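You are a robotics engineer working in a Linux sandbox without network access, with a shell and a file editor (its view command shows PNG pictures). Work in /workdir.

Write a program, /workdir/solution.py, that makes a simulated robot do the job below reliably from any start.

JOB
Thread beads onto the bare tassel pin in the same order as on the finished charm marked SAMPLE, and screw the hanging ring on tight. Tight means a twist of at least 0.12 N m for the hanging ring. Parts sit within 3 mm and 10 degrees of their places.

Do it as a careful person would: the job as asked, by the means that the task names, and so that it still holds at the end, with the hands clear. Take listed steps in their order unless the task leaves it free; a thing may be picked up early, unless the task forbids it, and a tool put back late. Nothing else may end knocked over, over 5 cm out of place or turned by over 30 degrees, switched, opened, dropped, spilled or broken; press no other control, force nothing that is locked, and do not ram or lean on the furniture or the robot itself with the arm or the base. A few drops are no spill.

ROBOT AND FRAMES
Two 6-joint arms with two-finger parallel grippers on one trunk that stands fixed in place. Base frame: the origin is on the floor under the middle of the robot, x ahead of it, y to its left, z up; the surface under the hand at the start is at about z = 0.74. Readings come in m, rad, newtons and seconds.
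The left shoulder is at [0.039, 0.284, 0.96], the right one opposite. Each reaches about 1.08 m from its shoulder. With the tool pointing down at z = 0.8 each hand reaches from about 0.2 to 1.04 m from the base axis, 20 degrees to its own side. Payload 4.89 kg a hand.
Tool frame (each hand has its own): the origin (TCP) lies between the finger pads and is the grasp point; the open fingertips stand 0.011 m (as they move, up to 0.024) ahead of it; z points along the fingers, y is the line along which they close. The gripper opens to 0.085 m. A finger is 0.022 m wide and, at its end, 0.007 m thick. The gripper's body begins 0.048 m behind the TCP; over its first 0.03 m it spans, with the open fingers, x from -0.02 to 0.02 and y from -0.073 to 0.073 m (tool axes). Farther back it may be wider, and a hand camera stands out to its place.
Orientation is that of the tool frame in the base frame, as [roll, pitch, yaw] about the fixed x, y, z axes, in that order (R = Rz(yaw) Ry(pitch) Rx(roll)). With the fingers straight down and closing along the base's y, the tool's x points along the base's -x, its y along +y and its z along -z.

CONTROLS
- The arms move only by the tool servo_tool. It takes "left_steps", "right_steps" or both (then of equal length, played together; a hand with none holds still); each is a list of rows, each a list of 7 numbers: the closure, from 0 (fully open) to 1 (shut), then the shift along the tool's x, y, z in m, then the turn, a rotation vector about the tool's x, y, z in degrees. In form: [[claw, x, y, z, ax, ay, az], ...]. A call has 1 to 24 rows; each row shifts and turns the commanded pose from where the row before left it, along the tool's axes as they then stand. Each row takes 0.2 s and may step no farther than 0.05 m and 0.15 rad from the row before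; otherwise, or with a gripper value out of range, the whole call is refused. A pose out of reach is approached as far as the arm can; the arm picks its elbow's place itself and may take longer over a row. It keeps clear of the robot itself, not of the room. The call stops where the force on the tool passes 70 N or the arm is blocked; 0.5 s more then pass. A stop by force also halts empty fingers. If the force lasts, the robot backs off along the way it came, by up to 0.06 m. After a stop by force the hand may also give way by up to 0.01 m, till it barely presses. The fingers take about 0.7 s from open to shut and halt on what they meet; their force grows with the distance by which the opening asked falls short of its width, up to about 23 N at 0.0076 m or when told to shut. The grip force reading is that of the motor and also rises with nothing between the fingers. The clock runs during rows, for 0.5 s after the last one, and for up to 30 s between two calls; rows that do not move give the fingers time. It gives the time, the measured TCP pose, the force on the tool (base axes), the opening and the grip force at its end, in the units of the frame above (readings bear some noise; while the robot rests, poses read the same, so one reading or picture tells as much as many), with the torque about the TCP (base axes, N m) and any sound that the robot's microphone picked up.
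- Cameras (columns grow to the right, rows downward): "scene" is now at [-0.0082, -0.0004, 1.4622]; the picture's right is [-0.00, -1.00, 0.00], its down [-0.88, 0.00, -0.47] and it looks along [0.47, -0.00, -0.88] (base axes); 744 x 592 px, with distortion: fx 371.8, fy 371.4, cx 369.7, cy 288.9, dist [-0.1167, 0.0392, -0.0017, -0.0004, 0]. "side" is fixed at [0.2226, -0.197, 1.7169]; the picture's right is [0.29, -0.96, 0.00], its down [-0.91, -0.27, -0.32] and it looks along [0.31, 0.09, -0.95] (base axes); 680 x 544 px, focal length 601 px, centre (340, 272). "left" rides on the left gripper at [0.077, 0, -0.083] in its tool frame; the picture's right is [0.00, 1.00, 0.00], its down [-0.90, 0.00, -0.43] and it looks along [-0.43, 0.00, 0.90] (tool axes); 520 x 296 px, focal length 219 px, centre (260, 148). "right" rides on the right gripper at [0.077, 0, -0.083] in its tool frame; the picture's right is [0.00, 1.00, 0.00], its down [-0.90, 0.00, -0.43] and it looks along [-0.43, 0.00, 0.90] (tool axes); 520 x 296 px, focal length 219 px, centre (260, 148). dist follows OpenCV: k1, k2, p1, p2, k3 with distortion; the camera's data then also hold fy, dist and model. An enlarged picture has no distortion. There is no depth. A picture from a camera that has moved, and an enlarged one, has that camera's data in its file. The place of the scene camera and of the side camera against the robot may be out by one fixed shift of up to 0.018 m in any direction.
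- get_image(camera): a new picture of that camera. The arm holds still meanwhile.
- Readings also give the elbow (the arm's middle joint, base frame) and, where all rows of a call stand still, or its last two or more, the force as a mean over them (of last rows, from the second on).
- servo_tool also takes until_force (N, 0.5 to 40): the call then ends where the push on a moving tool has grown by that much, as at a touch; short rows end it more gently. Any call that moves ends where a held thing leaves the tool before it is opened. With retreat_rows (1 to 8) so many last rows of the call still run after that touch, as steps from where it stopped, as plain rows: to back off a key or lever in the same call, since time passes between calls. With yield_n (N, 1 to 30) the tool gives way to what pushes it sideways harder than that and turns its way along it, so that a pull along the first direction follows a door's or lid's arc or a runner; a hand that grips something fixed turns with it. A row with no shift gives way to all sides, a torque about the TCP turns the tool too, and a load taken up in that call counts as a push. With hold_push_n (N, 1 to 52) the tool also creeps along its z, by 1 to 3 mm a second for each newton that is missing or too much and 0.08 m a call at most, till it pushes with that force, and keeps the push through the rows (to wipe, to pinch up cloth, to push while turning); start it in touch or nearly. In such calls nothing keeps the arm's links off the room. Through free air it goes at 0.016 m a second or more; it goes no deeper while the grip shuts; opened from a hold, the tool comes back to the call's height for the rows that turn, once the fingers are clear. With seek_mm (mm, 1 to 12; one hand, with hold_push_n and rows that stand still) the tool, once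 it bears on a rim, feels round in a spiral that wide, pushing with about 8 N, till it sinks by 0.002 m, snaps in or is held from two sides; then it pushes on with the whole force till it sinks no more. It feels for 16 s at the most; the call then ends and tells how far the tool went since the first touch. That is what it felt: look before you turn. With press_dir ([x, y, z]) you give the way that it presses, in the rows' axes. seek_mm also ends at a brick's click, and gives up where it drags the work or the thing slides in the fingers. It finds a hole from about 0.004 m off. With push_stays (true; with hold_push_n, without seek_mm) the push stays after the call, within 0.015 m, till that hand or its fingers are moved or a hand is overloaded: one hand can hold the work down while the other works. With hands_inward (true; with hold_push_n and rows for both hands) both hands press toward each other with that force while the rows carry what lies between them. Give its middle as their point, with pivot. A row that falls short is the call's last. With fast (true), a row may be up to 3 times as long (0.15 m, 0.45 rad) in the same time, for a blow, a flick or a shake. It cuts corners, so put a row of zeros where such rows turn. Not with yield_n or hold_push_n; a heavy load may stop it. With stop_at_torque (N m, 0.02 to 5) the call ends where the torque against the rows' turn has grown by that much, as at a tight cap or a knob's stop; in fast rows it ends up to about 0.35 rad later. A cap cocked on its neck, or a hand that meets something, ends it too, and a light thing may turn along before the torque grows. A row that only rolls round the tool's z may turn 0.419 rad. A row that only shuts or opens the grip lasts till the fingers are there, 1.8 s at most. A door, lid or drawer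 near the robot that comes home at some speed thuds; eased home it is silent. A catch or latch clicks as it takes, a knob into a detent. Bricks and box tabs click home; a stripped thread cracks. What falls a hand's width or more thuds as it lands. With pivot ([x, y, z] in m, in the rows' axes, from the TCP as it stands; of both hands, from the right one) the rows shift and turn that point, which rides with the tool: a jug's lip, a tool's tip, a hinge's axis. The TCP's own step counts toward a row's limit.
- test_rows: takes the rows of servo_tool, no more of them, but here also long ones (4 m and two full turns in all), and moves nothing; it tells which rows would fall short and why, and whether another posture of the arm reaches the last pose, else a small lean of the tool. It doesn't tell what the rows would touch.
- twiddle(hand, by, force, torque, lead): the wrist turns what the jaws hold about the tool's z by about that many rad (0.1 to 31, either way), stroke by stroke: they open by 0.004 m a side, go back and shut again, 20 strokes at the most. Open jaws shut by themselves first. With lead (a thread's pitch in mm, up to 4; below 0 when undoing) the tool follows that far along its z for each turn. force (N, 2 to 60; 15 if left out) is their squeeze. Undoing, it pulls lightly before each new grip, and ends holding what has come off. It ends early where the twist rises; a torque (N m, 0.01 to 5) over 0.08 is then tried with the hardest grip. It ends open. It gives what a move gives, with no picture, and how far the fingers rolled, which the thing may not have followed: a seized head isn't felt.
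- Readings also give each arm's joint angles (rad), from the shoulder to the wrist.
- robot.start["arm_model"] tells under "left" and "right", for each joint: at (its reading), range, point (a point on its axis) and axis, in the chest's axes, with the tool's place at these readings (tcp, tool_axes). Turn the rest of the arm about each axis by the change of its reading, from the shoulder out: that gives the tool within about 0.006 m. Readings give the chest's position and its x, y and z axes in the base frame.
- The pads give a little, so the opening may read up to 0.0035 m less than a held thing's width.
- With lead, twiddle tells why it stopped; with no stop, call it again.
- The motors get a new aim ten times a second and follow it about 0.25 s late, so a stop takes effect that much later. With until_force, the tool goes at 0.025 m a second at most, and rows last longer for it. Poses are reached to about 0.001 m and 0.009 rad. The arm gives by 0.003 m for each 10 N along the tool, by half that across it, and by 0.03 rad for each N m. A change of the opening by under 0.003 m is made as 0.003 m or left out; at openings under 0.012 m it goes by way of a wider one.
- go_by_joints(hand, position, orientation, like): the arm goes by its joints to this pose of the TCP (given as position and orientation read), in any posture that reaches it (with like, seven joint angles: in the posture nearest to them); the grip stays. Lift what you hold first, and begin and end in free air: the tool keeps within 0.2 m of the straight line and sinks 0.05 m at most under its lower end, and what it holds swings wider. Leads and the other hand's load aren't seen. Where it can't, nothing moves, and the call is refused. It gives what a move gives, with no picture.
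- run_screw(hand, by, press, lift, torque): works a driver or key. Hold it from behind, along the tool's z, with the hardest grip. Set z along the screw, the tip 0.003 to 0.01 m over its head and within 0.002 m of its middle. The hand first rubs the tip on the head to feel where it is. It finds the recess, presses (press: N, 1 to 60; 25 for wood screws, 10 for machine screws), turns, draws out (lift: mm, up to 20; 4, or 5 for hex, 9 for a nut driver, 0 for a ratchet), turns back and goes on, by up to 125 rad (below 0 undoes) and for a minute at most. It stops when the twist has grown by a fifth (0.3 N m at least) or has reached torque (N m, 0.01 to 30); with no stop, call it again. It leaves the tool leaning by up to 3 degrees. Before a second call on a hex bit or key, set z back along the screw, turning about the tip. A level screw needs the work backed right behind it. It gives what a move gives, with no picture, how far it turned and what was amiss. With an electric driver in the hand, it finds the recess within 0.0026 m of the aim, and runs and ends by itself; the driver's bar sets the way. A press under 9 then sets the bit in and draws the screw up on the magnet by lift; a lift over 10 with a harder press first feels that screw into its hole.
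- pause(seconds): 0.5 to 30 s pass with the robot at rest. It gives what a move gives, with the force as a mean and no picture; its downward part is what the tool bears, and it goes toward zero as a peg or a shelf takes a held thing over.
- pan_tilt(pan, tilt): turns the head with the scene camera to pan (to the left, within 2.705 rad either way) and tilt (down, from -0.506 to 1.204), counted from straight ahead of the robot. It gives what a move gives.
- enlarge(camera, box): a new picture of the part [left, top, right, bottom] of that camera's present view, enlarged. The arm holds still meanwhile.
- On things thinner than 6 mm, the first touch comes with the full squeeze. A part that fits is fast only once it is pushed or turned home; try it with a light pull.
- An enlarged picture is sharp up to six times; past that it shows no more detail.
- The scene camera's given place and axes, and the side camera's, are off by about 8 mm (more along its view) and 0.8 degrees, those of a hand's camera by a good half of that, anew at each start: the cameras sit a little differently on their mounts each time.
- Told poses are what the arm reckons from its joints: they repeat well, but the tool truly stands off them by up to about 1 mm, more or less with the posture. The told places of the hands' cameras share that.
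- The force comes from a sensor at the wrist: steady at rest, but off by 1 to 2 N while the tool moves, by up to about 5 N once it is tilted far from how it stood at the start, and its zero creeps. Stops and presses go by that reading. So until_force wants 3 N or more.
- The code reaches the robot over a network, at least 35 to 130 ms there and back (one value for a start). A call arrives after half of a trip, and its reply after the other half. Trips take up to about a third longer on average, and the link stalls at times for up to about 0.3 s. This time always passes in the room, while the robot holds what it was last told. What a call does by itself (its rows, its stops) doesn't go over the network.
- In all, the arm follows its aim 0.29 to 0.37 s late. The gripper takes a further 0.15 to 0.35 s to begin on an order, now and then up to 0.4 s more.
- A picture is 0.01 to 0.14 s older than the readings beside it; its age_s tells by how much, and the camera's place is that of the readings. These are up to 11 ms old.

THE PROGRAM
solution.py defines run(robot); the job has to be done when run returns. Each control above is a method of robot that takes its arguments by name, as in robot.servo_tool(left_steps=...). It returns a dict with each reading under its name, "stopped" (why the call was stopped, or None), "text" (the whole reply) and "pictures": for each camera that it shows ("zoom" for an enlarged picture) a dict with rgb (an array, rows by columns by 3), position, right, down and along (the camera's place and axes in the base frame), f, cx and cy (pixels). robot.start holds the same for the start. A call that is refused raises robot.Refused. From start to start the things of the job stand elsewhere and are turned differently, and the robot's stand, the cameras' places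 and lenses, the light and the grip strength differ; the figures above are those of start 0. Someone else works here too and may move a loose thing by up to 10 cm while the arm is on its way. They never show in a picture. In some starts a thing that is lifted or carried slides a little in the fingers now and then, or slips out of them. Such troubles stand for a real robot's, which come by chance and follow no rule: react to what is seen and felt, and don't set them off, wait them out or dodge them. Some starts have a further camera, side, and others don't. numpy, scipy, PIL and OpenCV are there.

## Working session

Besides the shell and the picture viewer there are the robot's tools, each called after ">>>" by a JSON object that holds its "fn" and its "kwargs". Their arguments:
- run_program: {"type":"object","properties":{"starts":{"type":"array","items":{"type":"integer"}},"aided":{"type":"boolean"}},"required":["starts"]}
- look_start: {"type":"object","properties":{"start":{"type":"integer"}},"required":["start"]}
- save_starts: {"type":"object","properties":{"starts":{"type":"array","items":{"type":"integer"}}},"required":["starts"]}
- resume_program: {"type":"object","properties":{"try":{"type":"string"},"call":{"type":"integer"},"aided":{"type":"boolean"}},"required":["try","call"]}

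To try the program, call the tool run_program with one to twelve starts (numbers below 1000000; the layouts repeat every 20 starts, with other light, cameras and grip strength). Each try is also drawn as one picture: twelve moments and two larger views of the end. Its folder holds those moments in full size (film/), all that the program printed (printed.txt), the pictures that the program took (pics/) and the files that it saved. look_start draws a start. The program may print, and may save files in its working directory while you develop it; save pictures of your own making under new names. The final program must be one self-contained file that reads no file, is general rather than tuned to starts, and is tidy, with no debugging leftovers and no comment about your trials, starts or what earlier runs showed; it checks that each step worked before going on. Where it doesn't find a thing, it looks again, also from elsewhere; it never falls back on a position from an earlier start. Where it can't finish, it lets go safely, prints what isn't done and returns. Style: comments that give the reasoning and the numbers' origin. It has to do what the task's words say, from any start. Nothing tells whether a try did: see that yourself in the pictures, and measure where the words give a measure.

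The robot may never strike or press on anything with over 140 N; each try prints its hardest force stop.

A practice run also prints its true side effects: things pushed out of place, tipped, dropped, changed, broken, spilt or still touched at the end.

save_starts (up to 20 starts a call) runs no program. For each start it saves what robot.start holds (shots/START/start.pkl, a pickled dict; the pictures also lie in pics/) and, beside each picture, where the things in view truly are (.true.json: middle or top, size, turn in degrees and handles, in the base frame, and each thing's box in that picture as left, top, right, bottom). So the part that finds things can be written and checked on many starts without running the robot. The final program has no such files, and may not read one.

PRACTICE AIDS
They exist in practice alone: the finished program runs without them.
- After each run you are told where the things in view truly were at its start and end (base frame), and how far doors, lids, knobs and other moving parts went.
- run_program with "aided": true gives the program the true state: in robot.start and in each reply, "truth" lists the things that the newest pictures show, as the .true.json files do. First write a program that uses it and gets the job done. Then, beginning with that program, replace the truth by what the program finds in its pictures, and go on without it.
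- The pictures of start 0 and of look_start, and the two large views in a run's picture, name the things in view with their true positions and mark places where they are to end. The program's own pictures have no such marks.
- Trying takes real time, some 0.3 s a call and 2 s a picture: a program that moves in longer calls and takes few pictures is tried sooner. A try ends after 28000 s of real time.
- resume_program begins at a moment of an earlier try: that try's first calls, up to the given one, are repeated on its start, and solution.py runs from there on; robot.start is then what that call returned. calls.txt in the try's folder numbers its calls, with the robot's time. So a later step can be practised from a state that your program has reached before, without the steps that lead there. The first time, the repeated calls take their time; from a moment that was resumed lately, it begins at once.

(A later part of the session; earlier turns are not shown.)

View /workdir/dev/v.png

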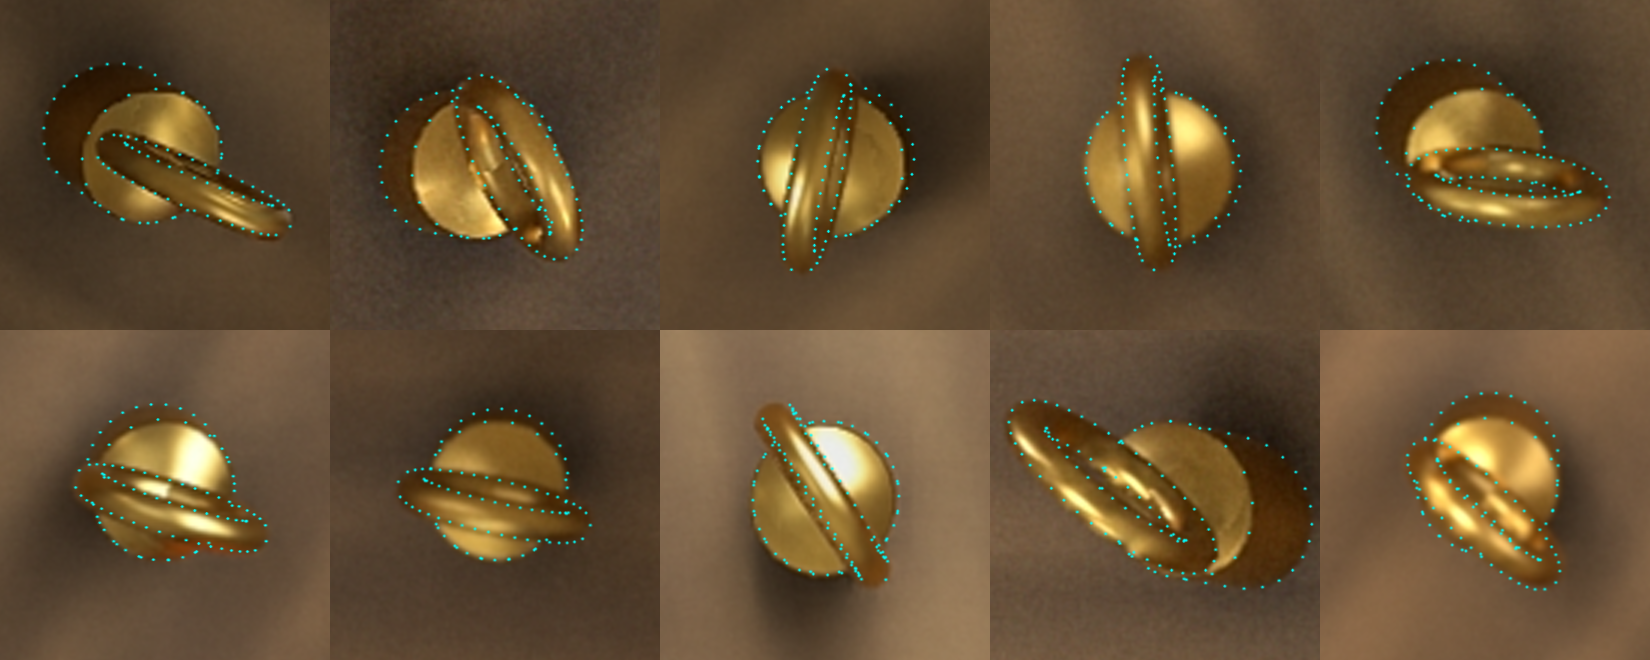

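```bash
cd /workdir; ls dev dev/parts runs; cat dev/parts/00_head.py dev/parts/10_geometry.py dev/parts/20_pictures.py
```

```text
dev:
__pycache__
build.py
common.py
core.py
data.py
lib.py
parts
rec.py
scenes0.png
scenes1.png
scenes2.png
scenes3.png
scenes4.png
sh.py
show.py
t1.py
t2.py
t3.py
t_cal.py
t_col.py
t_id.py
t_pad.py
t_prof.py
t_ring.py
t_spot.py
t_st.py
t_stand.py
t_th.py
v.png
v2.png
vis0.py

dev/parts:
00_head.py
10_geometry.py
20_pictures.py
25_parts.py
30_arm.py
40_desk.py
45_find.py

runs:
002_start0
003_start0
004_start0
005_start0
006_start0
007_start0
008_start0
009_start0
010_start5
011_start0
012_start20
012_start23
013_start21
013_start22
013_start23
013_start24
013_start27
013_start28
013_start30
013_start32
013_start34
013_start38
"""Thread the beads onto the tassel pin in the sample's order and screw the hanging ring on."""
import copy
from dataclasses import dataclass, replace
from functools import cached_property, partial

import cv2
import numpy as np
from scipy.spatial.transform import Rotation, Slerp

X, Y, Z = np.eye(3)
MM, DEG = 0.001, np.pi / 180

DESK = 0.74         # height of the desk, as stated
OPEN = 0.0852       # the gap that the fully open fingers read
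MARGIN = 0.025      # room kept on free moves: model errors of 5 mm plus cut corners


class Trouble(Exception):
    """A step did not work."""


class Slipped(Trouble):
    """What the hand held has left it."""


# ---------------------------------------------------------------- geometry

def turn(vector):
    """Rotation matrices for rotation vectors."""
    return Rotation.from_rotvec(vector).as_matrix()


def angle(R):
    """How far rotation matrices turn."""
    return np.arccos(np.clip((np.trace(R, axis1=-2, axis2=-1) - 1) / 2, -1, 1))


def length(v):
    return np.linalg.norm(v, axis=-1)


def unit(v):
    return v / np.maximum(length(v), 1e-12)[..., None]


def dot(a, b):
    return (a * b).sum(-1)


def heading(yaw):
    """Level unit vectors."""
    return np.stack([np.cos(yaw), np.sin(yaw), np.zeros_like(yaw)], -1)


def swing(a, b):
    """The least rotation that takes the direction a to b."""
    return turn(unit(np.cross(a, b)) * np.arccos(np.clip(dot(a, b), -1, 1))[..., None])


def grid(*axes):
    """Every combination of the given values, one flat array for each axis."""
    return [values.ravel() for values in np.meshgrid(*axes, indexing="ij")]


def line(start, goal):
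    """Poses along a straight move, close enough together to check for collisions."""
    (p, R), (q, S) = start, goal
    spin = Rotation.from_matrix(R.T @ S).as_rotvec()
    share = np.linspace(0, 1, 2 + int(max(length(q - p) / 0.008, length(spin) / 0.04)))[:, None]
    return p + share * (q - p), R @ turn(share * spin)


def join(*parts):
    """Chain paths, outlines or sets of balls, which all are pairs of arrays."""
    return np.concatenate([a for a, _ in parts]), np.concatenate([b for _, b in parts])


class Block:
    """An obstacle: a box with rounded edges. Without width it is a rod or a ball."""

    def __init__(self, origin, axes, low, high, radius=0.0):
        low, high = np.asarray(low, float), np.asarray(high, float)
        self.centre, self.axes = origin + axes @ (low + high) / 2, axes
        self.half, self.radius = (high - low) / 2, radius

    @classmethod
    def rod(cls, a, b, radius):
        along = unit(b - a)
        return cls(a, swing(Z, along), (0, 0, 0), (0, 0, length(b - a)), radius)

    def distance(self, points):
        outside = np.maximum(np.abs((points - self.centre) @ self.axes) - self.half, 0)
        return np.sqrt(np.einsum("...i,...i", outside, outside)) - self.radius


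def nearest(blocks, points):
    """The distance of each point from the nearest block."""
    least = np.full(points.shape[:-1], np.inf)
    for block in blocks:
        least = np.minimum(least, block.distance(points))
    return least


def in_sight(blocks, eyes, points):
    """Whether no block stands between an eye and a point; either may be many."""
    reach = np.arange(0.012, 0.42, 0.008)[:, None]  # nothing on the desk is higher than 0.27 m
    span = (eyes - points)[..., None, :]
    probes = points[..., None, :] + unit(span) * np.minimum(reach, length(span)[..., None])
    return nearest(blocks, probes).min(-1) > 0.004


# ---------------------------------------------------------------- pictures

def pick(image, uv):
    """An image's values at any array of pixel places."""
    flat = np.asarray(uv, np.float32).reshape(-1, 2)
    sheet = np.resize(flat, (-(-len(flat) // 1024), 1024, 2))  # remap wants a 2-D map
    values = cv2.remap(image, sheet, None, cv2.INTER_LINEAR, borderMode=cv2.BORDER_REPLICATE)
    return values.reshape(sheet.size // 2, -1)[:len(flat)].reshape(np.shape(uv)[:-1] + image.shape[2:])


def tint(rgb):
    """Colours as log ratios red/green and blue/green, which light and shade leave alone, and
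    a log lightness that counts for less."""
    log = np.log(np.asarray(rgb, np.float32) + 4)
    return np.stack([log[..., 0] - log[..., 1], log[..., 2] - log[..., 1], 0.4 * log.mean(-1)], -1)


class View:
    """A picture with the pinhole camera that took it: its eye, and axes right, down, along."""

    def __init__(self, picture, eye, axes):
        self.rgb, self.f = picture["rgb"], picture["f"]
        self.centre = np.array([picture["cx"], picture["cy"]]) - 0.5
        self.eye, self.axes = eye, axes

    def project(self, points):
        seen = (points - self.eye) @ self.axes
        return seen[..., :2] / np.maximum(seen[..., 2:], 1e-3) * self.f + self.centre

    def ray(self, uv):
        xy = (uv - self.centre) / self.f
        return np.concatenate([xy, np.ones_like(xy[..., :1])], -1) @ self.axes.T

    def at_height(self, uv, z):
        """Where pixels' rays meet a level plane."""
        ray = self.ray(uv)
        return self.eye + ray * (z - self.eye[2]) / ray[..., 2:]

    def inside(self, uv, border=2):
        return ((uv > border) & (uv < np.array(self.rgb.shape[1::-1]) - 1 - border)).all(-1)

    @cached_property
    def edges(self):
        """The colour gradient's tensor (xx - yy, 2 xy, xx + yy), scaled so that 1 stands well
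        above the picture's grain. The root evens out light and dark parts."""
        image = cv2.GaussianBlur(np.sqrt(self.rgb.astype(np.float32) + 8), (0, 0), 1.0)
        gx, gy = cv2.Sobel(image, cv2.CV_32F, 1, 0), cv2.Sobel(image, cv2.CV_32F, 0, 1)
        xx, xy, yy = dot(gx, gx), dot(gx, gy), dot(gy, gy)
        return np.dstack([xx - yy, 2 * xy, xx + yy]) / (6 * np.median(xx + yy) + 1e-6)

    def across(self, uv, normal):
        """The strength of edges that lie across a normal, and that of all edges there."""
        edge, (nu, nv) = pick(self.edges, uv), np.moveaxis(normal, -1, 0)
        return edge[..., 0] * (nu * nu - nv * nv) + edge[..., 1] * 2 * nu * nv, edge[..., 2]

    def agreement(self, uv, normal):
        """1 on a clear edge that runs as expected, 0 on none, -1 on one that crosses it."""
        strength, total = self.across(uv, normal)
        return strength / (total + 1)

    def trace(self, outline, t, R):
        """The points of a body's outline that are in the picture, their pixels and normals.
        An outline gives points and tangents in the body's frame for an eye in that frame."""
        points, tangents = outline((self.eye - t) @ R)
        points = t + points @ R.T
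        uv = self.project(points)
        run = unit(self.project(points + 1e-4 * tangents @ R.T) - uv)
        keep = self.inside(uv)
        return points[keep], uv[keep], run[keep, ::-1] * (-1, 1)


def match(views, outline, t, R):
    """How well a body's outline agrees with the edges in the views, up to 1."""
    scores = np.concatenate([view.agreement(*view.trace(outline, t, R)[1:]) for view in views])
    return scores.sum() / max(len(scores), 20)


def search(views, outline, t, R, shifts):
    """The place that matches best among many near t."""
    total = np.zeros(len(shifts))
    for view in views:
        points, _, normal = view.trace(outline, t, R)
        if len(points):
            total += view.agreement(view.project(points + shifts[:, None]), normal).sum(1)
    return t + shifts[total.argmax()]


def lattice(step, *spans):
    """Shifts on a grid, out to the given vectors and their opposites."""
    counts = [np.linspace(-1, 1, 2 * int(np.ceil(length(span) / step)) + 1) for span in spans]
    return np.stack(grid(*counts), -1) @ np.array(spans)


def fit(views, outline, t0, R0, slack, reaches=(6, 4, 3, 2, 1.5, 1.5)):
    """Draw a body's outline onto the edges of the views, and give its pose and its match.

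    Each outline point looks along its normal for an edge, within ever fewer pixels, and a
    robust least-squares step moves the body. slack says how far it may plausibly be off:
    three shifts and three turns, along and about the axes of the views' frame."""
    change, prior = np.zeros(6), 1 / np.square(slack)
    for reach in reaches:
        t, R = t0 + change[:3], turn(change[3:]) @ R0
        slopes, misses, weights = [], [], []
        for view in views:
            points, uv, normal = view.trace(outline, t, R)
            if len(uv) == 0:
                continue
            offset = np.arange(-reach - 0.5, reach + 0.51, 0.5)
            strength, _ = view.across(uv[:, None] + offset[:, None] * normal[:, None], normal[:, None])
            strength = np.log1p(np.maximum(strength, 0))
            left, middle, right = strength[:, :-2], strength[:, 1:-1], strength[:, 2:]
            worth = (((middle >= left) & (middle > right)) * np.minimum(middle, 2.5)
                     * np.exp(-0.5 * (offset[1:-1] / reach) ** 2))
            best = np.arange(len(uv)), worth.argmax(1)
            bend = np.minimum(left[best] - 2 * middle[best] + right[best], -1e-6)
            misses.append(offset[1:-1][best[1]] + np.clip((left - right)[best] / bend / 4, -0.25, 0.25))
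            weights.append(np.minimum(worth[best], 1))
            seen = (points - view.eye) @ view.axes
            slope = np.c_[normal, -dot(normal, seen[:, :2]) / seen[:, 2]] @ view.axes.T * view.f / seen[:, 2:]
            slopes.append(np.c_[slope, np.cross(points - t, slope)])
        if not slopes:
            break
        slope, miss, weight = map(np.concatenate, (slopes, misses, weights))
        step = np.zeros(6)
        for _ in range(4):
            # The 4 allows for neighbouring points erring together.
            heavy = slope.T * weight / (1 + (3 * (miss - slope @ step) / reach) ** 2) / 4
            step = np.linalg.solve(heavy @ slope + np.diag(prior), heavy @ miss - prior * change)
        change += step
    t, R = t0 + change[:3], turn(change[3:]) @ R0
    return t, R, match(views, outline, t, R)


def segments(pairs, step):
    """Points and tangents along straight edges."""
    parts = []
    for a, b in np.asarray(pairs, float):
        count = max(2, int(length(b - a) / step))
        parts.append((a + np.outer((np.arange(count) + 0.5) / count, b - a), np.tile(unit(b - a), (count, 1))))
    return join(*parts)


def circle(radius, height, count):
    around = np.arange(count) * 2 * np.pi / count
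    return radius * heading(around) + height * Z, heading(around + np.pi / 2)


def box_edges(low, high, eye):
    """The edges of a box that can be seen from an eye."""
    ends, pairs = np.array([low, high], float), []
    for k, a, b in zip(*grid(range(3), (0, 1), (0, 1))):
        i, j = (k + 1) % 3, (k + 2) % 3
        if (eye[i] - ends[a, i]) * (2 * a - 1) > 0 or (eye[j] - ends[b, j]) * (2 * b - 1) > 0:
            edge = ends.copy()
            edge[:, i], edge[:, j] = ends[a, i], ends[b, j]
            pairs.append(edge)
    return pairs


def silhouette(cloud, eye, count):
    """Points and tangents round a convex cloud as an eye sees it."""
    look = unit(cloud.mean(0) - eye)
    frame = swing(Z, look)
    seen = (cloud - eye) @ frame
    flat = seen[:, :2] / seen[:, 2:]
    hull = cv2.convexHull((flat * 1e3).astype(np.float32), returnPoints=False).ravel()
    hull = np.r_[hull, hull[0]]
    way = np.r_[0, np.cumsum(length(np.diff(flat[hull], axis=0)))]
    marks = (np.arange(count) + 0.5) * way[-1] / count
    k = np.searchsorted(way, marks) - 1
    run = cloud[hull[k + 1]] - cloud[hull[k]]
    return cloud[hull[k]] + run * ((marks - way[k]) / np.diff(way)[k])[:, None], unit(run)
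```

```bash
cd /workdir; cat dev/parts/25_parts.py dev/parts/30_arm.py
```

```text
# ---------------------------------------------------------------- beads and ring

@dataclass(frozen=True)
class Kind:
    """A kind of bead: a barrel about z with two flat faces, its middle at the origin."""
    name: str
    width: float
    height: float
    face: float     # width of the flat faces
    colour: tuple   # its tint, with the lightness counted from that of the ground

    @cached_property
    def cloud(self):
        """Points on the surface; its profile is a circular arc."""
        bulge, half = (self.width - self.face) / 2 + 1e-6, self.height / 2
        arc = (half ** 2 + bulge ** 2) / (2 * bulge)
        return np.vstack([circle(self.width / 2 - arc + np.sqrt(arc ** 2 - z ** 2), z, 40)[0]
                          for z in np.linspace(-half, half, 9)])

    def unlike(self, tints):
        """How far tints lie from this kind's, in units of the spread between lamps and cameras.
        The strength of a colour and its lightness vary more than its hue."""
        hue = np.array([*self.colour[:2], 0])
        axes = np.array([unit(hue), np.cross(Z, unit(hue)), Z])
        return length((tints - self.colour) @ axes.T / (0.15 + 0.25 * length(hue), 0.14 + 0.04 * length(hue), 0.24))

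    def outline(self, eye):
        """The silhouette and, on a face that looks toward the eye, its rim and the hole."""
        parts = [silhouette(self.cloud, eye, 48)]
        if abs(eye[2]) - self.height / 2 > 0.2 * length(eye):
            z = np.sign(eye[2]) * self.height / 2
            parts += [circle(self.face / 2, z, 20), circle(BORE / 2, z - np.sign(z) * CHAMFER, 12)]
        return join(*parts)


class Ring(Kind):
    """The hanging ring: a cap, which is its barrel, under a loop in the x-z plane."""
    LOOP, WIRE, RISE = 8.35 * MM, 1.65 * MM, 19 * MM    # the loop's radii; its middle over the cap's

    def outline(self, eye):
        """The cap's silhouette and top rim and both sides of the wire, less what the wire hides."""
        middle, tangents = (part[:, [0, 2, 1]] for part in circle(self.LOOP, 0, 40))
        middle = middle + self.RISE * Z
        edge = self.WIRE * unit(np.cross(tangents, eye - middle))
        points, tangents = join(silhouette(self.cloud, eye, 32), circle(self.width / 2, self.height / 2, 16),
                                (middle + edge, tangents), (middle - edge, tangents))
        sight, toward = unit(eye - points)[:, None], middle - points[:, None]
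        hidden = (dot(toward, sight) > self.WIRE) & (length(np.cross(toward, sight)) < 0.8 * self.WIRE)
        return points[~hidden.any(1)], tangents[~hidden.any(1)]


BORE, CHAMFER = 3.8 * MM, 1.3 * MM
KINDS = [Kind(name, width * MM, height * MM, face * MM, colour) for name, width, height, face, colour in [
    ("gold spacer", 19, 9, 16.7, (0.28, -0.8, 0.0)),
    ("red barrel", 21, 18, 16.2, (0.95, -0.12, -0.15)),
    ("long amber", 27, 30, 18.2, (0.62, -0.9, 0.0)),
    ("black disc", 23, 9, 20.3, (0.03, -0.06, -0.22)),
    ("rose quartz", 24, 20, 13.6, (0.34, -0.06, 0.15)),
    ("white disc", 23, 9, 20.3, (0.03, -0.1, 0.3)),
    ("green jade", 19, 14, 14.1, (-0.55, -0.33, -0.05)),
    ("blue barrel", 21, 18, 16.2, (-0.19, 0.52, -0.2)),
    ("purple amethyst", 24, 20, 13.6, (0.37, 0.52, -0.1))]]
RING = Ring("hanging ring", 15 * MM, 12 * MM, 15 * MM, (0.3, -0.83, -0.08))


@dataclass(eq=False)
class Thing:
    """A bead or the ring, with its pose."""
    kind: Kind
    t: np.ndarray
    R: np.ndarray

    def balls(self):
        kind = self.kind
        if kind is RING:
            points, radii = np.outer((0, kind.RISE), Z), np.array([kind.width / 2, kind.LOOP + kind.WIRE])
        else:
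            points, radii = np.outer((-1, 1), Z) * max(kind.height - kind.face, 0) / 2, np.full(2, kind.width / 2)
        return self.t + points @ self.R.T, radii

    def blocks(self):
        return [Block.rod(point, point, radius) for point, radius in zip(*self.balls())]


# ---------------------------------------------------------------- the arms

# The hand camera as stated: its eye, and its axes right, down and along, in the tool frame.
CAMERA = np.array([0.077, 0, -0.083]), turn(-25.5 * DEG * Y) @ turn(90 * DEG * Z)
# The fingers fill the lower part of its picture, so it is aimed by a ray 13.5 degrees higher.
GAZE = turn(-12 * DEG * Y) @ Z


def fingertip(gap):
    """How far the fingertips stand ahead of the TCP. The fingers swing on 57.5 mm links,
    which gives the stated 11 mm when open and 24 mm when shut."""
    return np.sqrt(0.0575 ** 2 - (gap / 2 - 0.0057) ** 2) - 0.033


def balls(rods):
    """Balls that fill rods, each given as (end, end, radius) in mm."""
    filled = []
    for a, b, radius in rods:
        count = 1 + int(np.ceil(length(np.subtract(b, a)) / max(1.2 * radius, 4)))
        filled.append((np.linspace(a, b, count) * MM, np.full(count, radius * MM)))
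    return join(*filled)


def hand_shape(gap):
    """The gripper with its camera as balls in the tool frame. The sizes are the stated ones,
    filled out from pictures of one hand taken by the other."""
    inner, tip = gap / 2 / MM, fingertip(gap) / MM
    finger = [((-11, y, tip), (11, y, tip), 0) for y in (inner, inner + 7.5)]
    finger += [((x, inner + 4, tip - 4), (x, inner + 4, tip - 36), 4) for x in (-7, 7)]
    finger += [((0, inner + 8, tip - 15), (0, inner + 8, tip - 35), 7),
               ((0, inner + 22, tip - 46), (0, 58, -68), 13)]
    finger += [((x, inner + 14, tip - 50), (x, 22, -55), 7) for x in (-13, 13)]
    body = [((x, -32, -58), (x, 32, -58), 10) for x in (-10, 10)]
    body += [((0, -24, -82), (0, 24, -82), 24), ((0, 0, -118), (0, 0, -160), 42),
             ((-43, 0, -102), (-43, 0, -102), 28),      # the box behind the palm
             ((82, 0, -100), (45, 0, -118), 22)]        # the camera and its bracket
    points, radii = balls(finger)
    return join((points, radii), (points * (1, -1, 1), radii), balls(body))


class Arm:
    """One arm: its kinematics, its way through the room, and its moves.

    A posture is (swing, lift, elbow, pitch, bend, roll): the six joints, except that the
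    pitch of the wrist is counted from the level and the bend from the arm's plane."""

    # Link lengths and offsets, from arm_model.
    UPPER, FORE, SIDE, WRIST, TOOL = 0.425, 0.392, 0.134, 0.100, 0.242
    # Joint ranges, narrowed to keep off the stretched and the folded elbow and the flat wrist.
    LOW = np.array([-2.0, -1.2, 0.22, -1.2, -1.15, -3.0])
    HIGH = np.array([2.0, 1.9, 2.62, 1.65, 1.15, 3.0])

    def __init__(self, robot, name):
        self.robot, self.name = robot, name
        self.inward = 1 if name == "right" else -1
        self.shoulder = np.array([0.06, -0.42 * self.inward, 0.96])
        self.opening = OPEN     # what the fingers were last told
        self.held = None        # the thing between them, in the tool frame
        self.mount = CAMERA     # the camera's eye and axes in the tool frame
        self.note(robot.start)

    def note(self, reply):
        self.p = np.array(reply[self.name + "_position"])
        self.R = Rotation.from_euler("xyz", reply[self.name + "_orientation"]).as_matrix()
        self.gap = reply[self.name + "_finger_gap"]
        self.force = np.array(reply[self.name + "_contact_force"])
        self.torque = np.array(reply[self.name + "_torque"])

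    @property
    def pose(self):
        return self.p, self.R

    def posture(self, p, R):
        """Inverse kinematics, elbow up as at the start. NaN where the pose is out of reach."""
        x, z = R[..., 0], R[..., 2]
        centre = p - self.TOOL * z - self.shoulder
        with np.errstate(invalid="ignore"):
            yaw = (np.arctan2(centre[..., 1], centre[..., 0])
                   - self.inward * np.arcsin(self.SIDE / length(centre[..., :2])))
            out, side = heading(yaw), heading(yaw + np.pi / 2)
            ahead = unit(np.cross(z, side))
            wrist = centre - self.WRIST * ahead
            far, high = dot(wrist, out), wrist[..., 2]
            elbow = np.arccos((far ** 2 + high ** 2 - self.UPPER ** 2 - self.FORE ** 2)
                              / (2 * self.UPPER * self.FORE))
            lift = np.arctan2(far, high) - np.arctan2(self.FORE * np.sin(elbow),
                                                      self.UPPER + self.FORE * np.cos(elbow))
            return np.stack([yaw, lift, elbow, np.arctan2(ahead[..., 2], dot(ahead, out)),
                             np.arcsin(dot(z, side)),
                             np.arctan2(dot(np.cross(x, ahead), z), -dot(x, ahead))], -1)

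    def skeleton(self, q):
        """Forward kinematics: the TCP's pose, and the links as rods (end, end, radius)."""
        out, side = heading(q[..., 0]), heading(q[..., 0] + np.pi / 2)
        lift, elbow, pitch, bend, roll = (q[..., i, None] for i in range(1, 6))
        joint = self.shoulder + self.UPPER * (np.sin(lift) * out + np.cos(lift) * Z)
        wrist = joint + self.FORE * (np.sin(lift + elbow) * out + np.cos(lift + elbow) * Z)
        ahead = np.cos(pitch) * out + np.sin(pitch) * Z
        z = np.cos(bend) * np.cross(side, ahead) + np.sin(bend) * side
        x = np.sin(roll) * np.cross(ahead, z) - np.cos(roll) * ahead
        offset = self.inward * self.SIDE * side
        centre = wrist + offset + self.WRIST * ahead
        links = [(self.shoulder + offset, joint + offset, 0.065), (joint + offset, joint, 0.065),
                 (joint, wrist, 0.045), (wrist - 0.1 * offset, wrist + offset, 0.047),
                 (wrist + offset, centre, 0.047), (centre - 0.02 * z, centre + 0.07 * z, 0.047)]
        return centre + self.TOOL * z, np.stack([x, np.cross(z, x), z], -1), links

    def blocks(self):
        """This arm as an obstacle to the other."""
        p, R, links = self.skeleton(self.posture(*self.pose))
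        return [Block.rod(*link) for link in links] + [
            Block(p, R, (-0.06, -0.075, -0.17), (0.095, 0.075, 0.025))]

    def room(self, blocks, p, R, gap=None):
        """For each pose, the least distance of the arm, the hand and its load from the blocks.
        It is -1 where the arm can't take the pose or folds too near to itself."""
        q = self.posture(p, R)
        able = ((q > self.LOW) & (q < self.HIGH)).all(-1)
        room = np.full(able.shape, -1.0)
        if not able.any():
            return room
        p, R, links = self.skeleton(q[able])
        points, radii = hand_shape(self.gap if gap is None else gap)
        if self.held:
            points, radii = join((points, radii), self.held.balls())
        hand = p[:, None] + points @ R.swapaxes(1, 2)
        share = np.linspace(0, 1, 9)[:, None]
        limbs = np.concatenate([a[:, None] + share * (b - a)[:, None] for a, b, _ in links], 1)
        thick = np.repeat([radius for _, _, radius in links], len(share))
        least = (nearest(blocks, np.concatenate([hand, limbs], 1)) - np.r_[radii, thick]).min(1)
        # The controller stops the hand about 5 cm short of the arm's own long links.
        bulk, own = radii > 0.012, slice(0, 3 * len(share))
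        fold = length(hand[:, bulk, None] - limbs[:, None, own]) - radii[bulk, None] - thick[own]
        room[able] = np.where(fold.min((1, 2)) > 0.04, least, -1)
        return room

    def travel(self, p, R):
        """How far the joints have to turn from here to each pose; the small ones count less."""
        change = self.posture(p, R) - self.posture(*self.pose)
        return length(change * (1, 1, 1, 0.5, 0.5, 0.3))

    def raised(self, p, R, height):
        """The pose lifted to a height, and drawn toward the shoulder if reach demands it."""
        inward = unit((self.shoulder - p) * (1, 1, 0))
        for pull in np.arange(0, 0.3, 0.02):
            top = np.array([p[0], p[1], max(p[2], height)]) + pull * inward
            if self.posture(top, R)[2] > self.LOW[2]:
                break
        return top, R

    def route(self, blocks, goal):
        """A clear path to a pose, or None: up, across by the joints and down, as low as will do.
        It keeps MARGIN off everything, except close to ends that are themselves tighter."""
        ends = np.minimum(self.room(blocks, *map(np.array, zip(self.pose, goal))), MARGIN)
        if ends[1] < 0:
            return None
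        for height in np.r_[0, DESK + np.arange(0.1, 0.66, 0.05)]:
            up, down = self.raised(*self.pose, height), self.raised(*goal, height)
            a, b = self.posture(*up), self.posture(*down)
            if np.isnan(a + b).any():
                continue
            across = self.skeleton(np.linspace(a, b, 2 + int(length(b - a) / 0.015)))[:2]
            p, R = join(line(self.pose, up), across, line(down, goal))
            need = np.minimum(ends[0] + 0.1 * length(p - p[0]), ends[1] + 0.1 * length(p - p[-1]))
            if (self.room(blocks, p, R) > np.minimum(need - 2 * MM, MARGIN)).all():
                return p, R
        return None

    @staticmethod
    def waypoints(path, step, spin):
        """A path thinned to evenly spaced poses at most about step and spin apart."""
        p, R = path
        effort = np.maximum(length(np.diff(p, axis=0)) / step, angle(R[:-1].swapaxes(1, 2) @ R[1:]) / spin)
        total = np.r_[0, np.cumsum(effort + 1e-9)]
        marks = np.linspace(0, total[-1], 1 + int(np.ceil(total[-1])))[1:]
        places = np.stack([np.interp(marks, total, axis) for axis in p.T], 1)
        return list(zip(places, Slerp(total, Rotation.from_matrix(R))(marks).as_matrix()))

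    def rows(self, poses):
        """The rows that lead from the present pose through these."""
        rows = []
        for (p, R), (q, S) in zip([self.pose] + poses, poses):
            spin = Rotation.from_matrix(R.T @ S).as_rotvec(degrees=True)
            rows.append(np.r_[1 - self.opening / OPEN, (q - p) @ R, spin].tolist())
        return rows

    def able(self, path):
        """The robot's own word on whether the arm can follow a path."""
        p, R = path
        keep = np.linspace(0, len(p) - 1, 21).round().astype(int)[1:]
        reply = self.robot.test_rows(**{self.name + "_steps": self.rows(list(zip(p[keep], R[keep])))})
        return self.name + " hand would fall short" not in reply

    def play(self, rows, **options):
        """Run rows. Tells whether a touch or a twist that was asked for ended them."""
        reply = self.robot.servo_tool(**{self.name + "_steps": rows}, **options)
        self.note(reply)
        why = reply["stopped"] or ""
        if "left the tool" in why:
            raise Slipped(why)
        if why and "asked" not in why:
            raise Trouble(f"the {self.name} arm was stopped: {why}")
        return bool(why)

    def follow(self, path, step=0.04, spin=0.13, **options):
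        """Go along a path, step and spin a row. Tells whether a touch ended the move."""
        poses = self.waypoints(path, step, spin)
        for first in range(0, len(poses), 24):
            part = poses[first:first + 24]
            if self.play(self.rows(part), **options):
                return True
            if length(self.p - part[-1][0]) > 0.006:
                raise Trouble(f"the {self.name} arm fell short")
        return False

    def straight(self, p, R=None, **options):
        return self.follow(line(self.pose, (p, self.R if R is None else R)), **options)

    def fingers(self, opening):
        """Open or shut, and wait until the fingers are there."""
        self.opening = min(opening, OPEN)
        self.play(self.rows([self.pose]))

    def view(self, point, zoom):
        """A new picture, enlarged round a point."""
        eye, axes = self.p + self.R @ self.mount[0], self.R @ self.mount[1]
        told = self.robot.start["pictures"][self.name]
        whole = np.array(told["rgb"].shape[1::-1])
        size = np.floor(whole / zoom)
        corner = np.clip(View(told, eye, axes).project(point) - size / 2, 0, whole - size).round()
        reply = self.robot.enlarge(camera=self.name, box=np.r_[corner, corner + size].astype(int).tolist())
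        return View(reply["pictures"]["zoom"], eye, axes)

    def vantages(self, blocks, target, distance, toward):
        """Poses that have a point in sight from a distance, as near the direction toward
        as may be: (cost, arm, pose) for each."""
        tilt, bearing, spin = grid(np.arange(0, 61, 12) * DEG, np.arange(0, 360, 30) * DEG,
                                   np.arange(0, 360, 30) * DEG)
        lean = turn(tilt[:, None] * heading(bearing))
        R = lean @ turn((spin + tilt)[:, None] * Z) @ turn(np.pi * Y) @ swing(GAZE, Z)
        eye = target + distance * lean[..., 2]
        p = eye - R @ self.mount[0]
        good = self.room(blocks, p, R) > MARGIN
        cost = 3 * length(lean[..., 2] - unit(toward)) + self.travel(p, R)
        return [(cost[i], self, (p[i], R[i]), eye[i]) for i in np.flatnonzero(good)]
```

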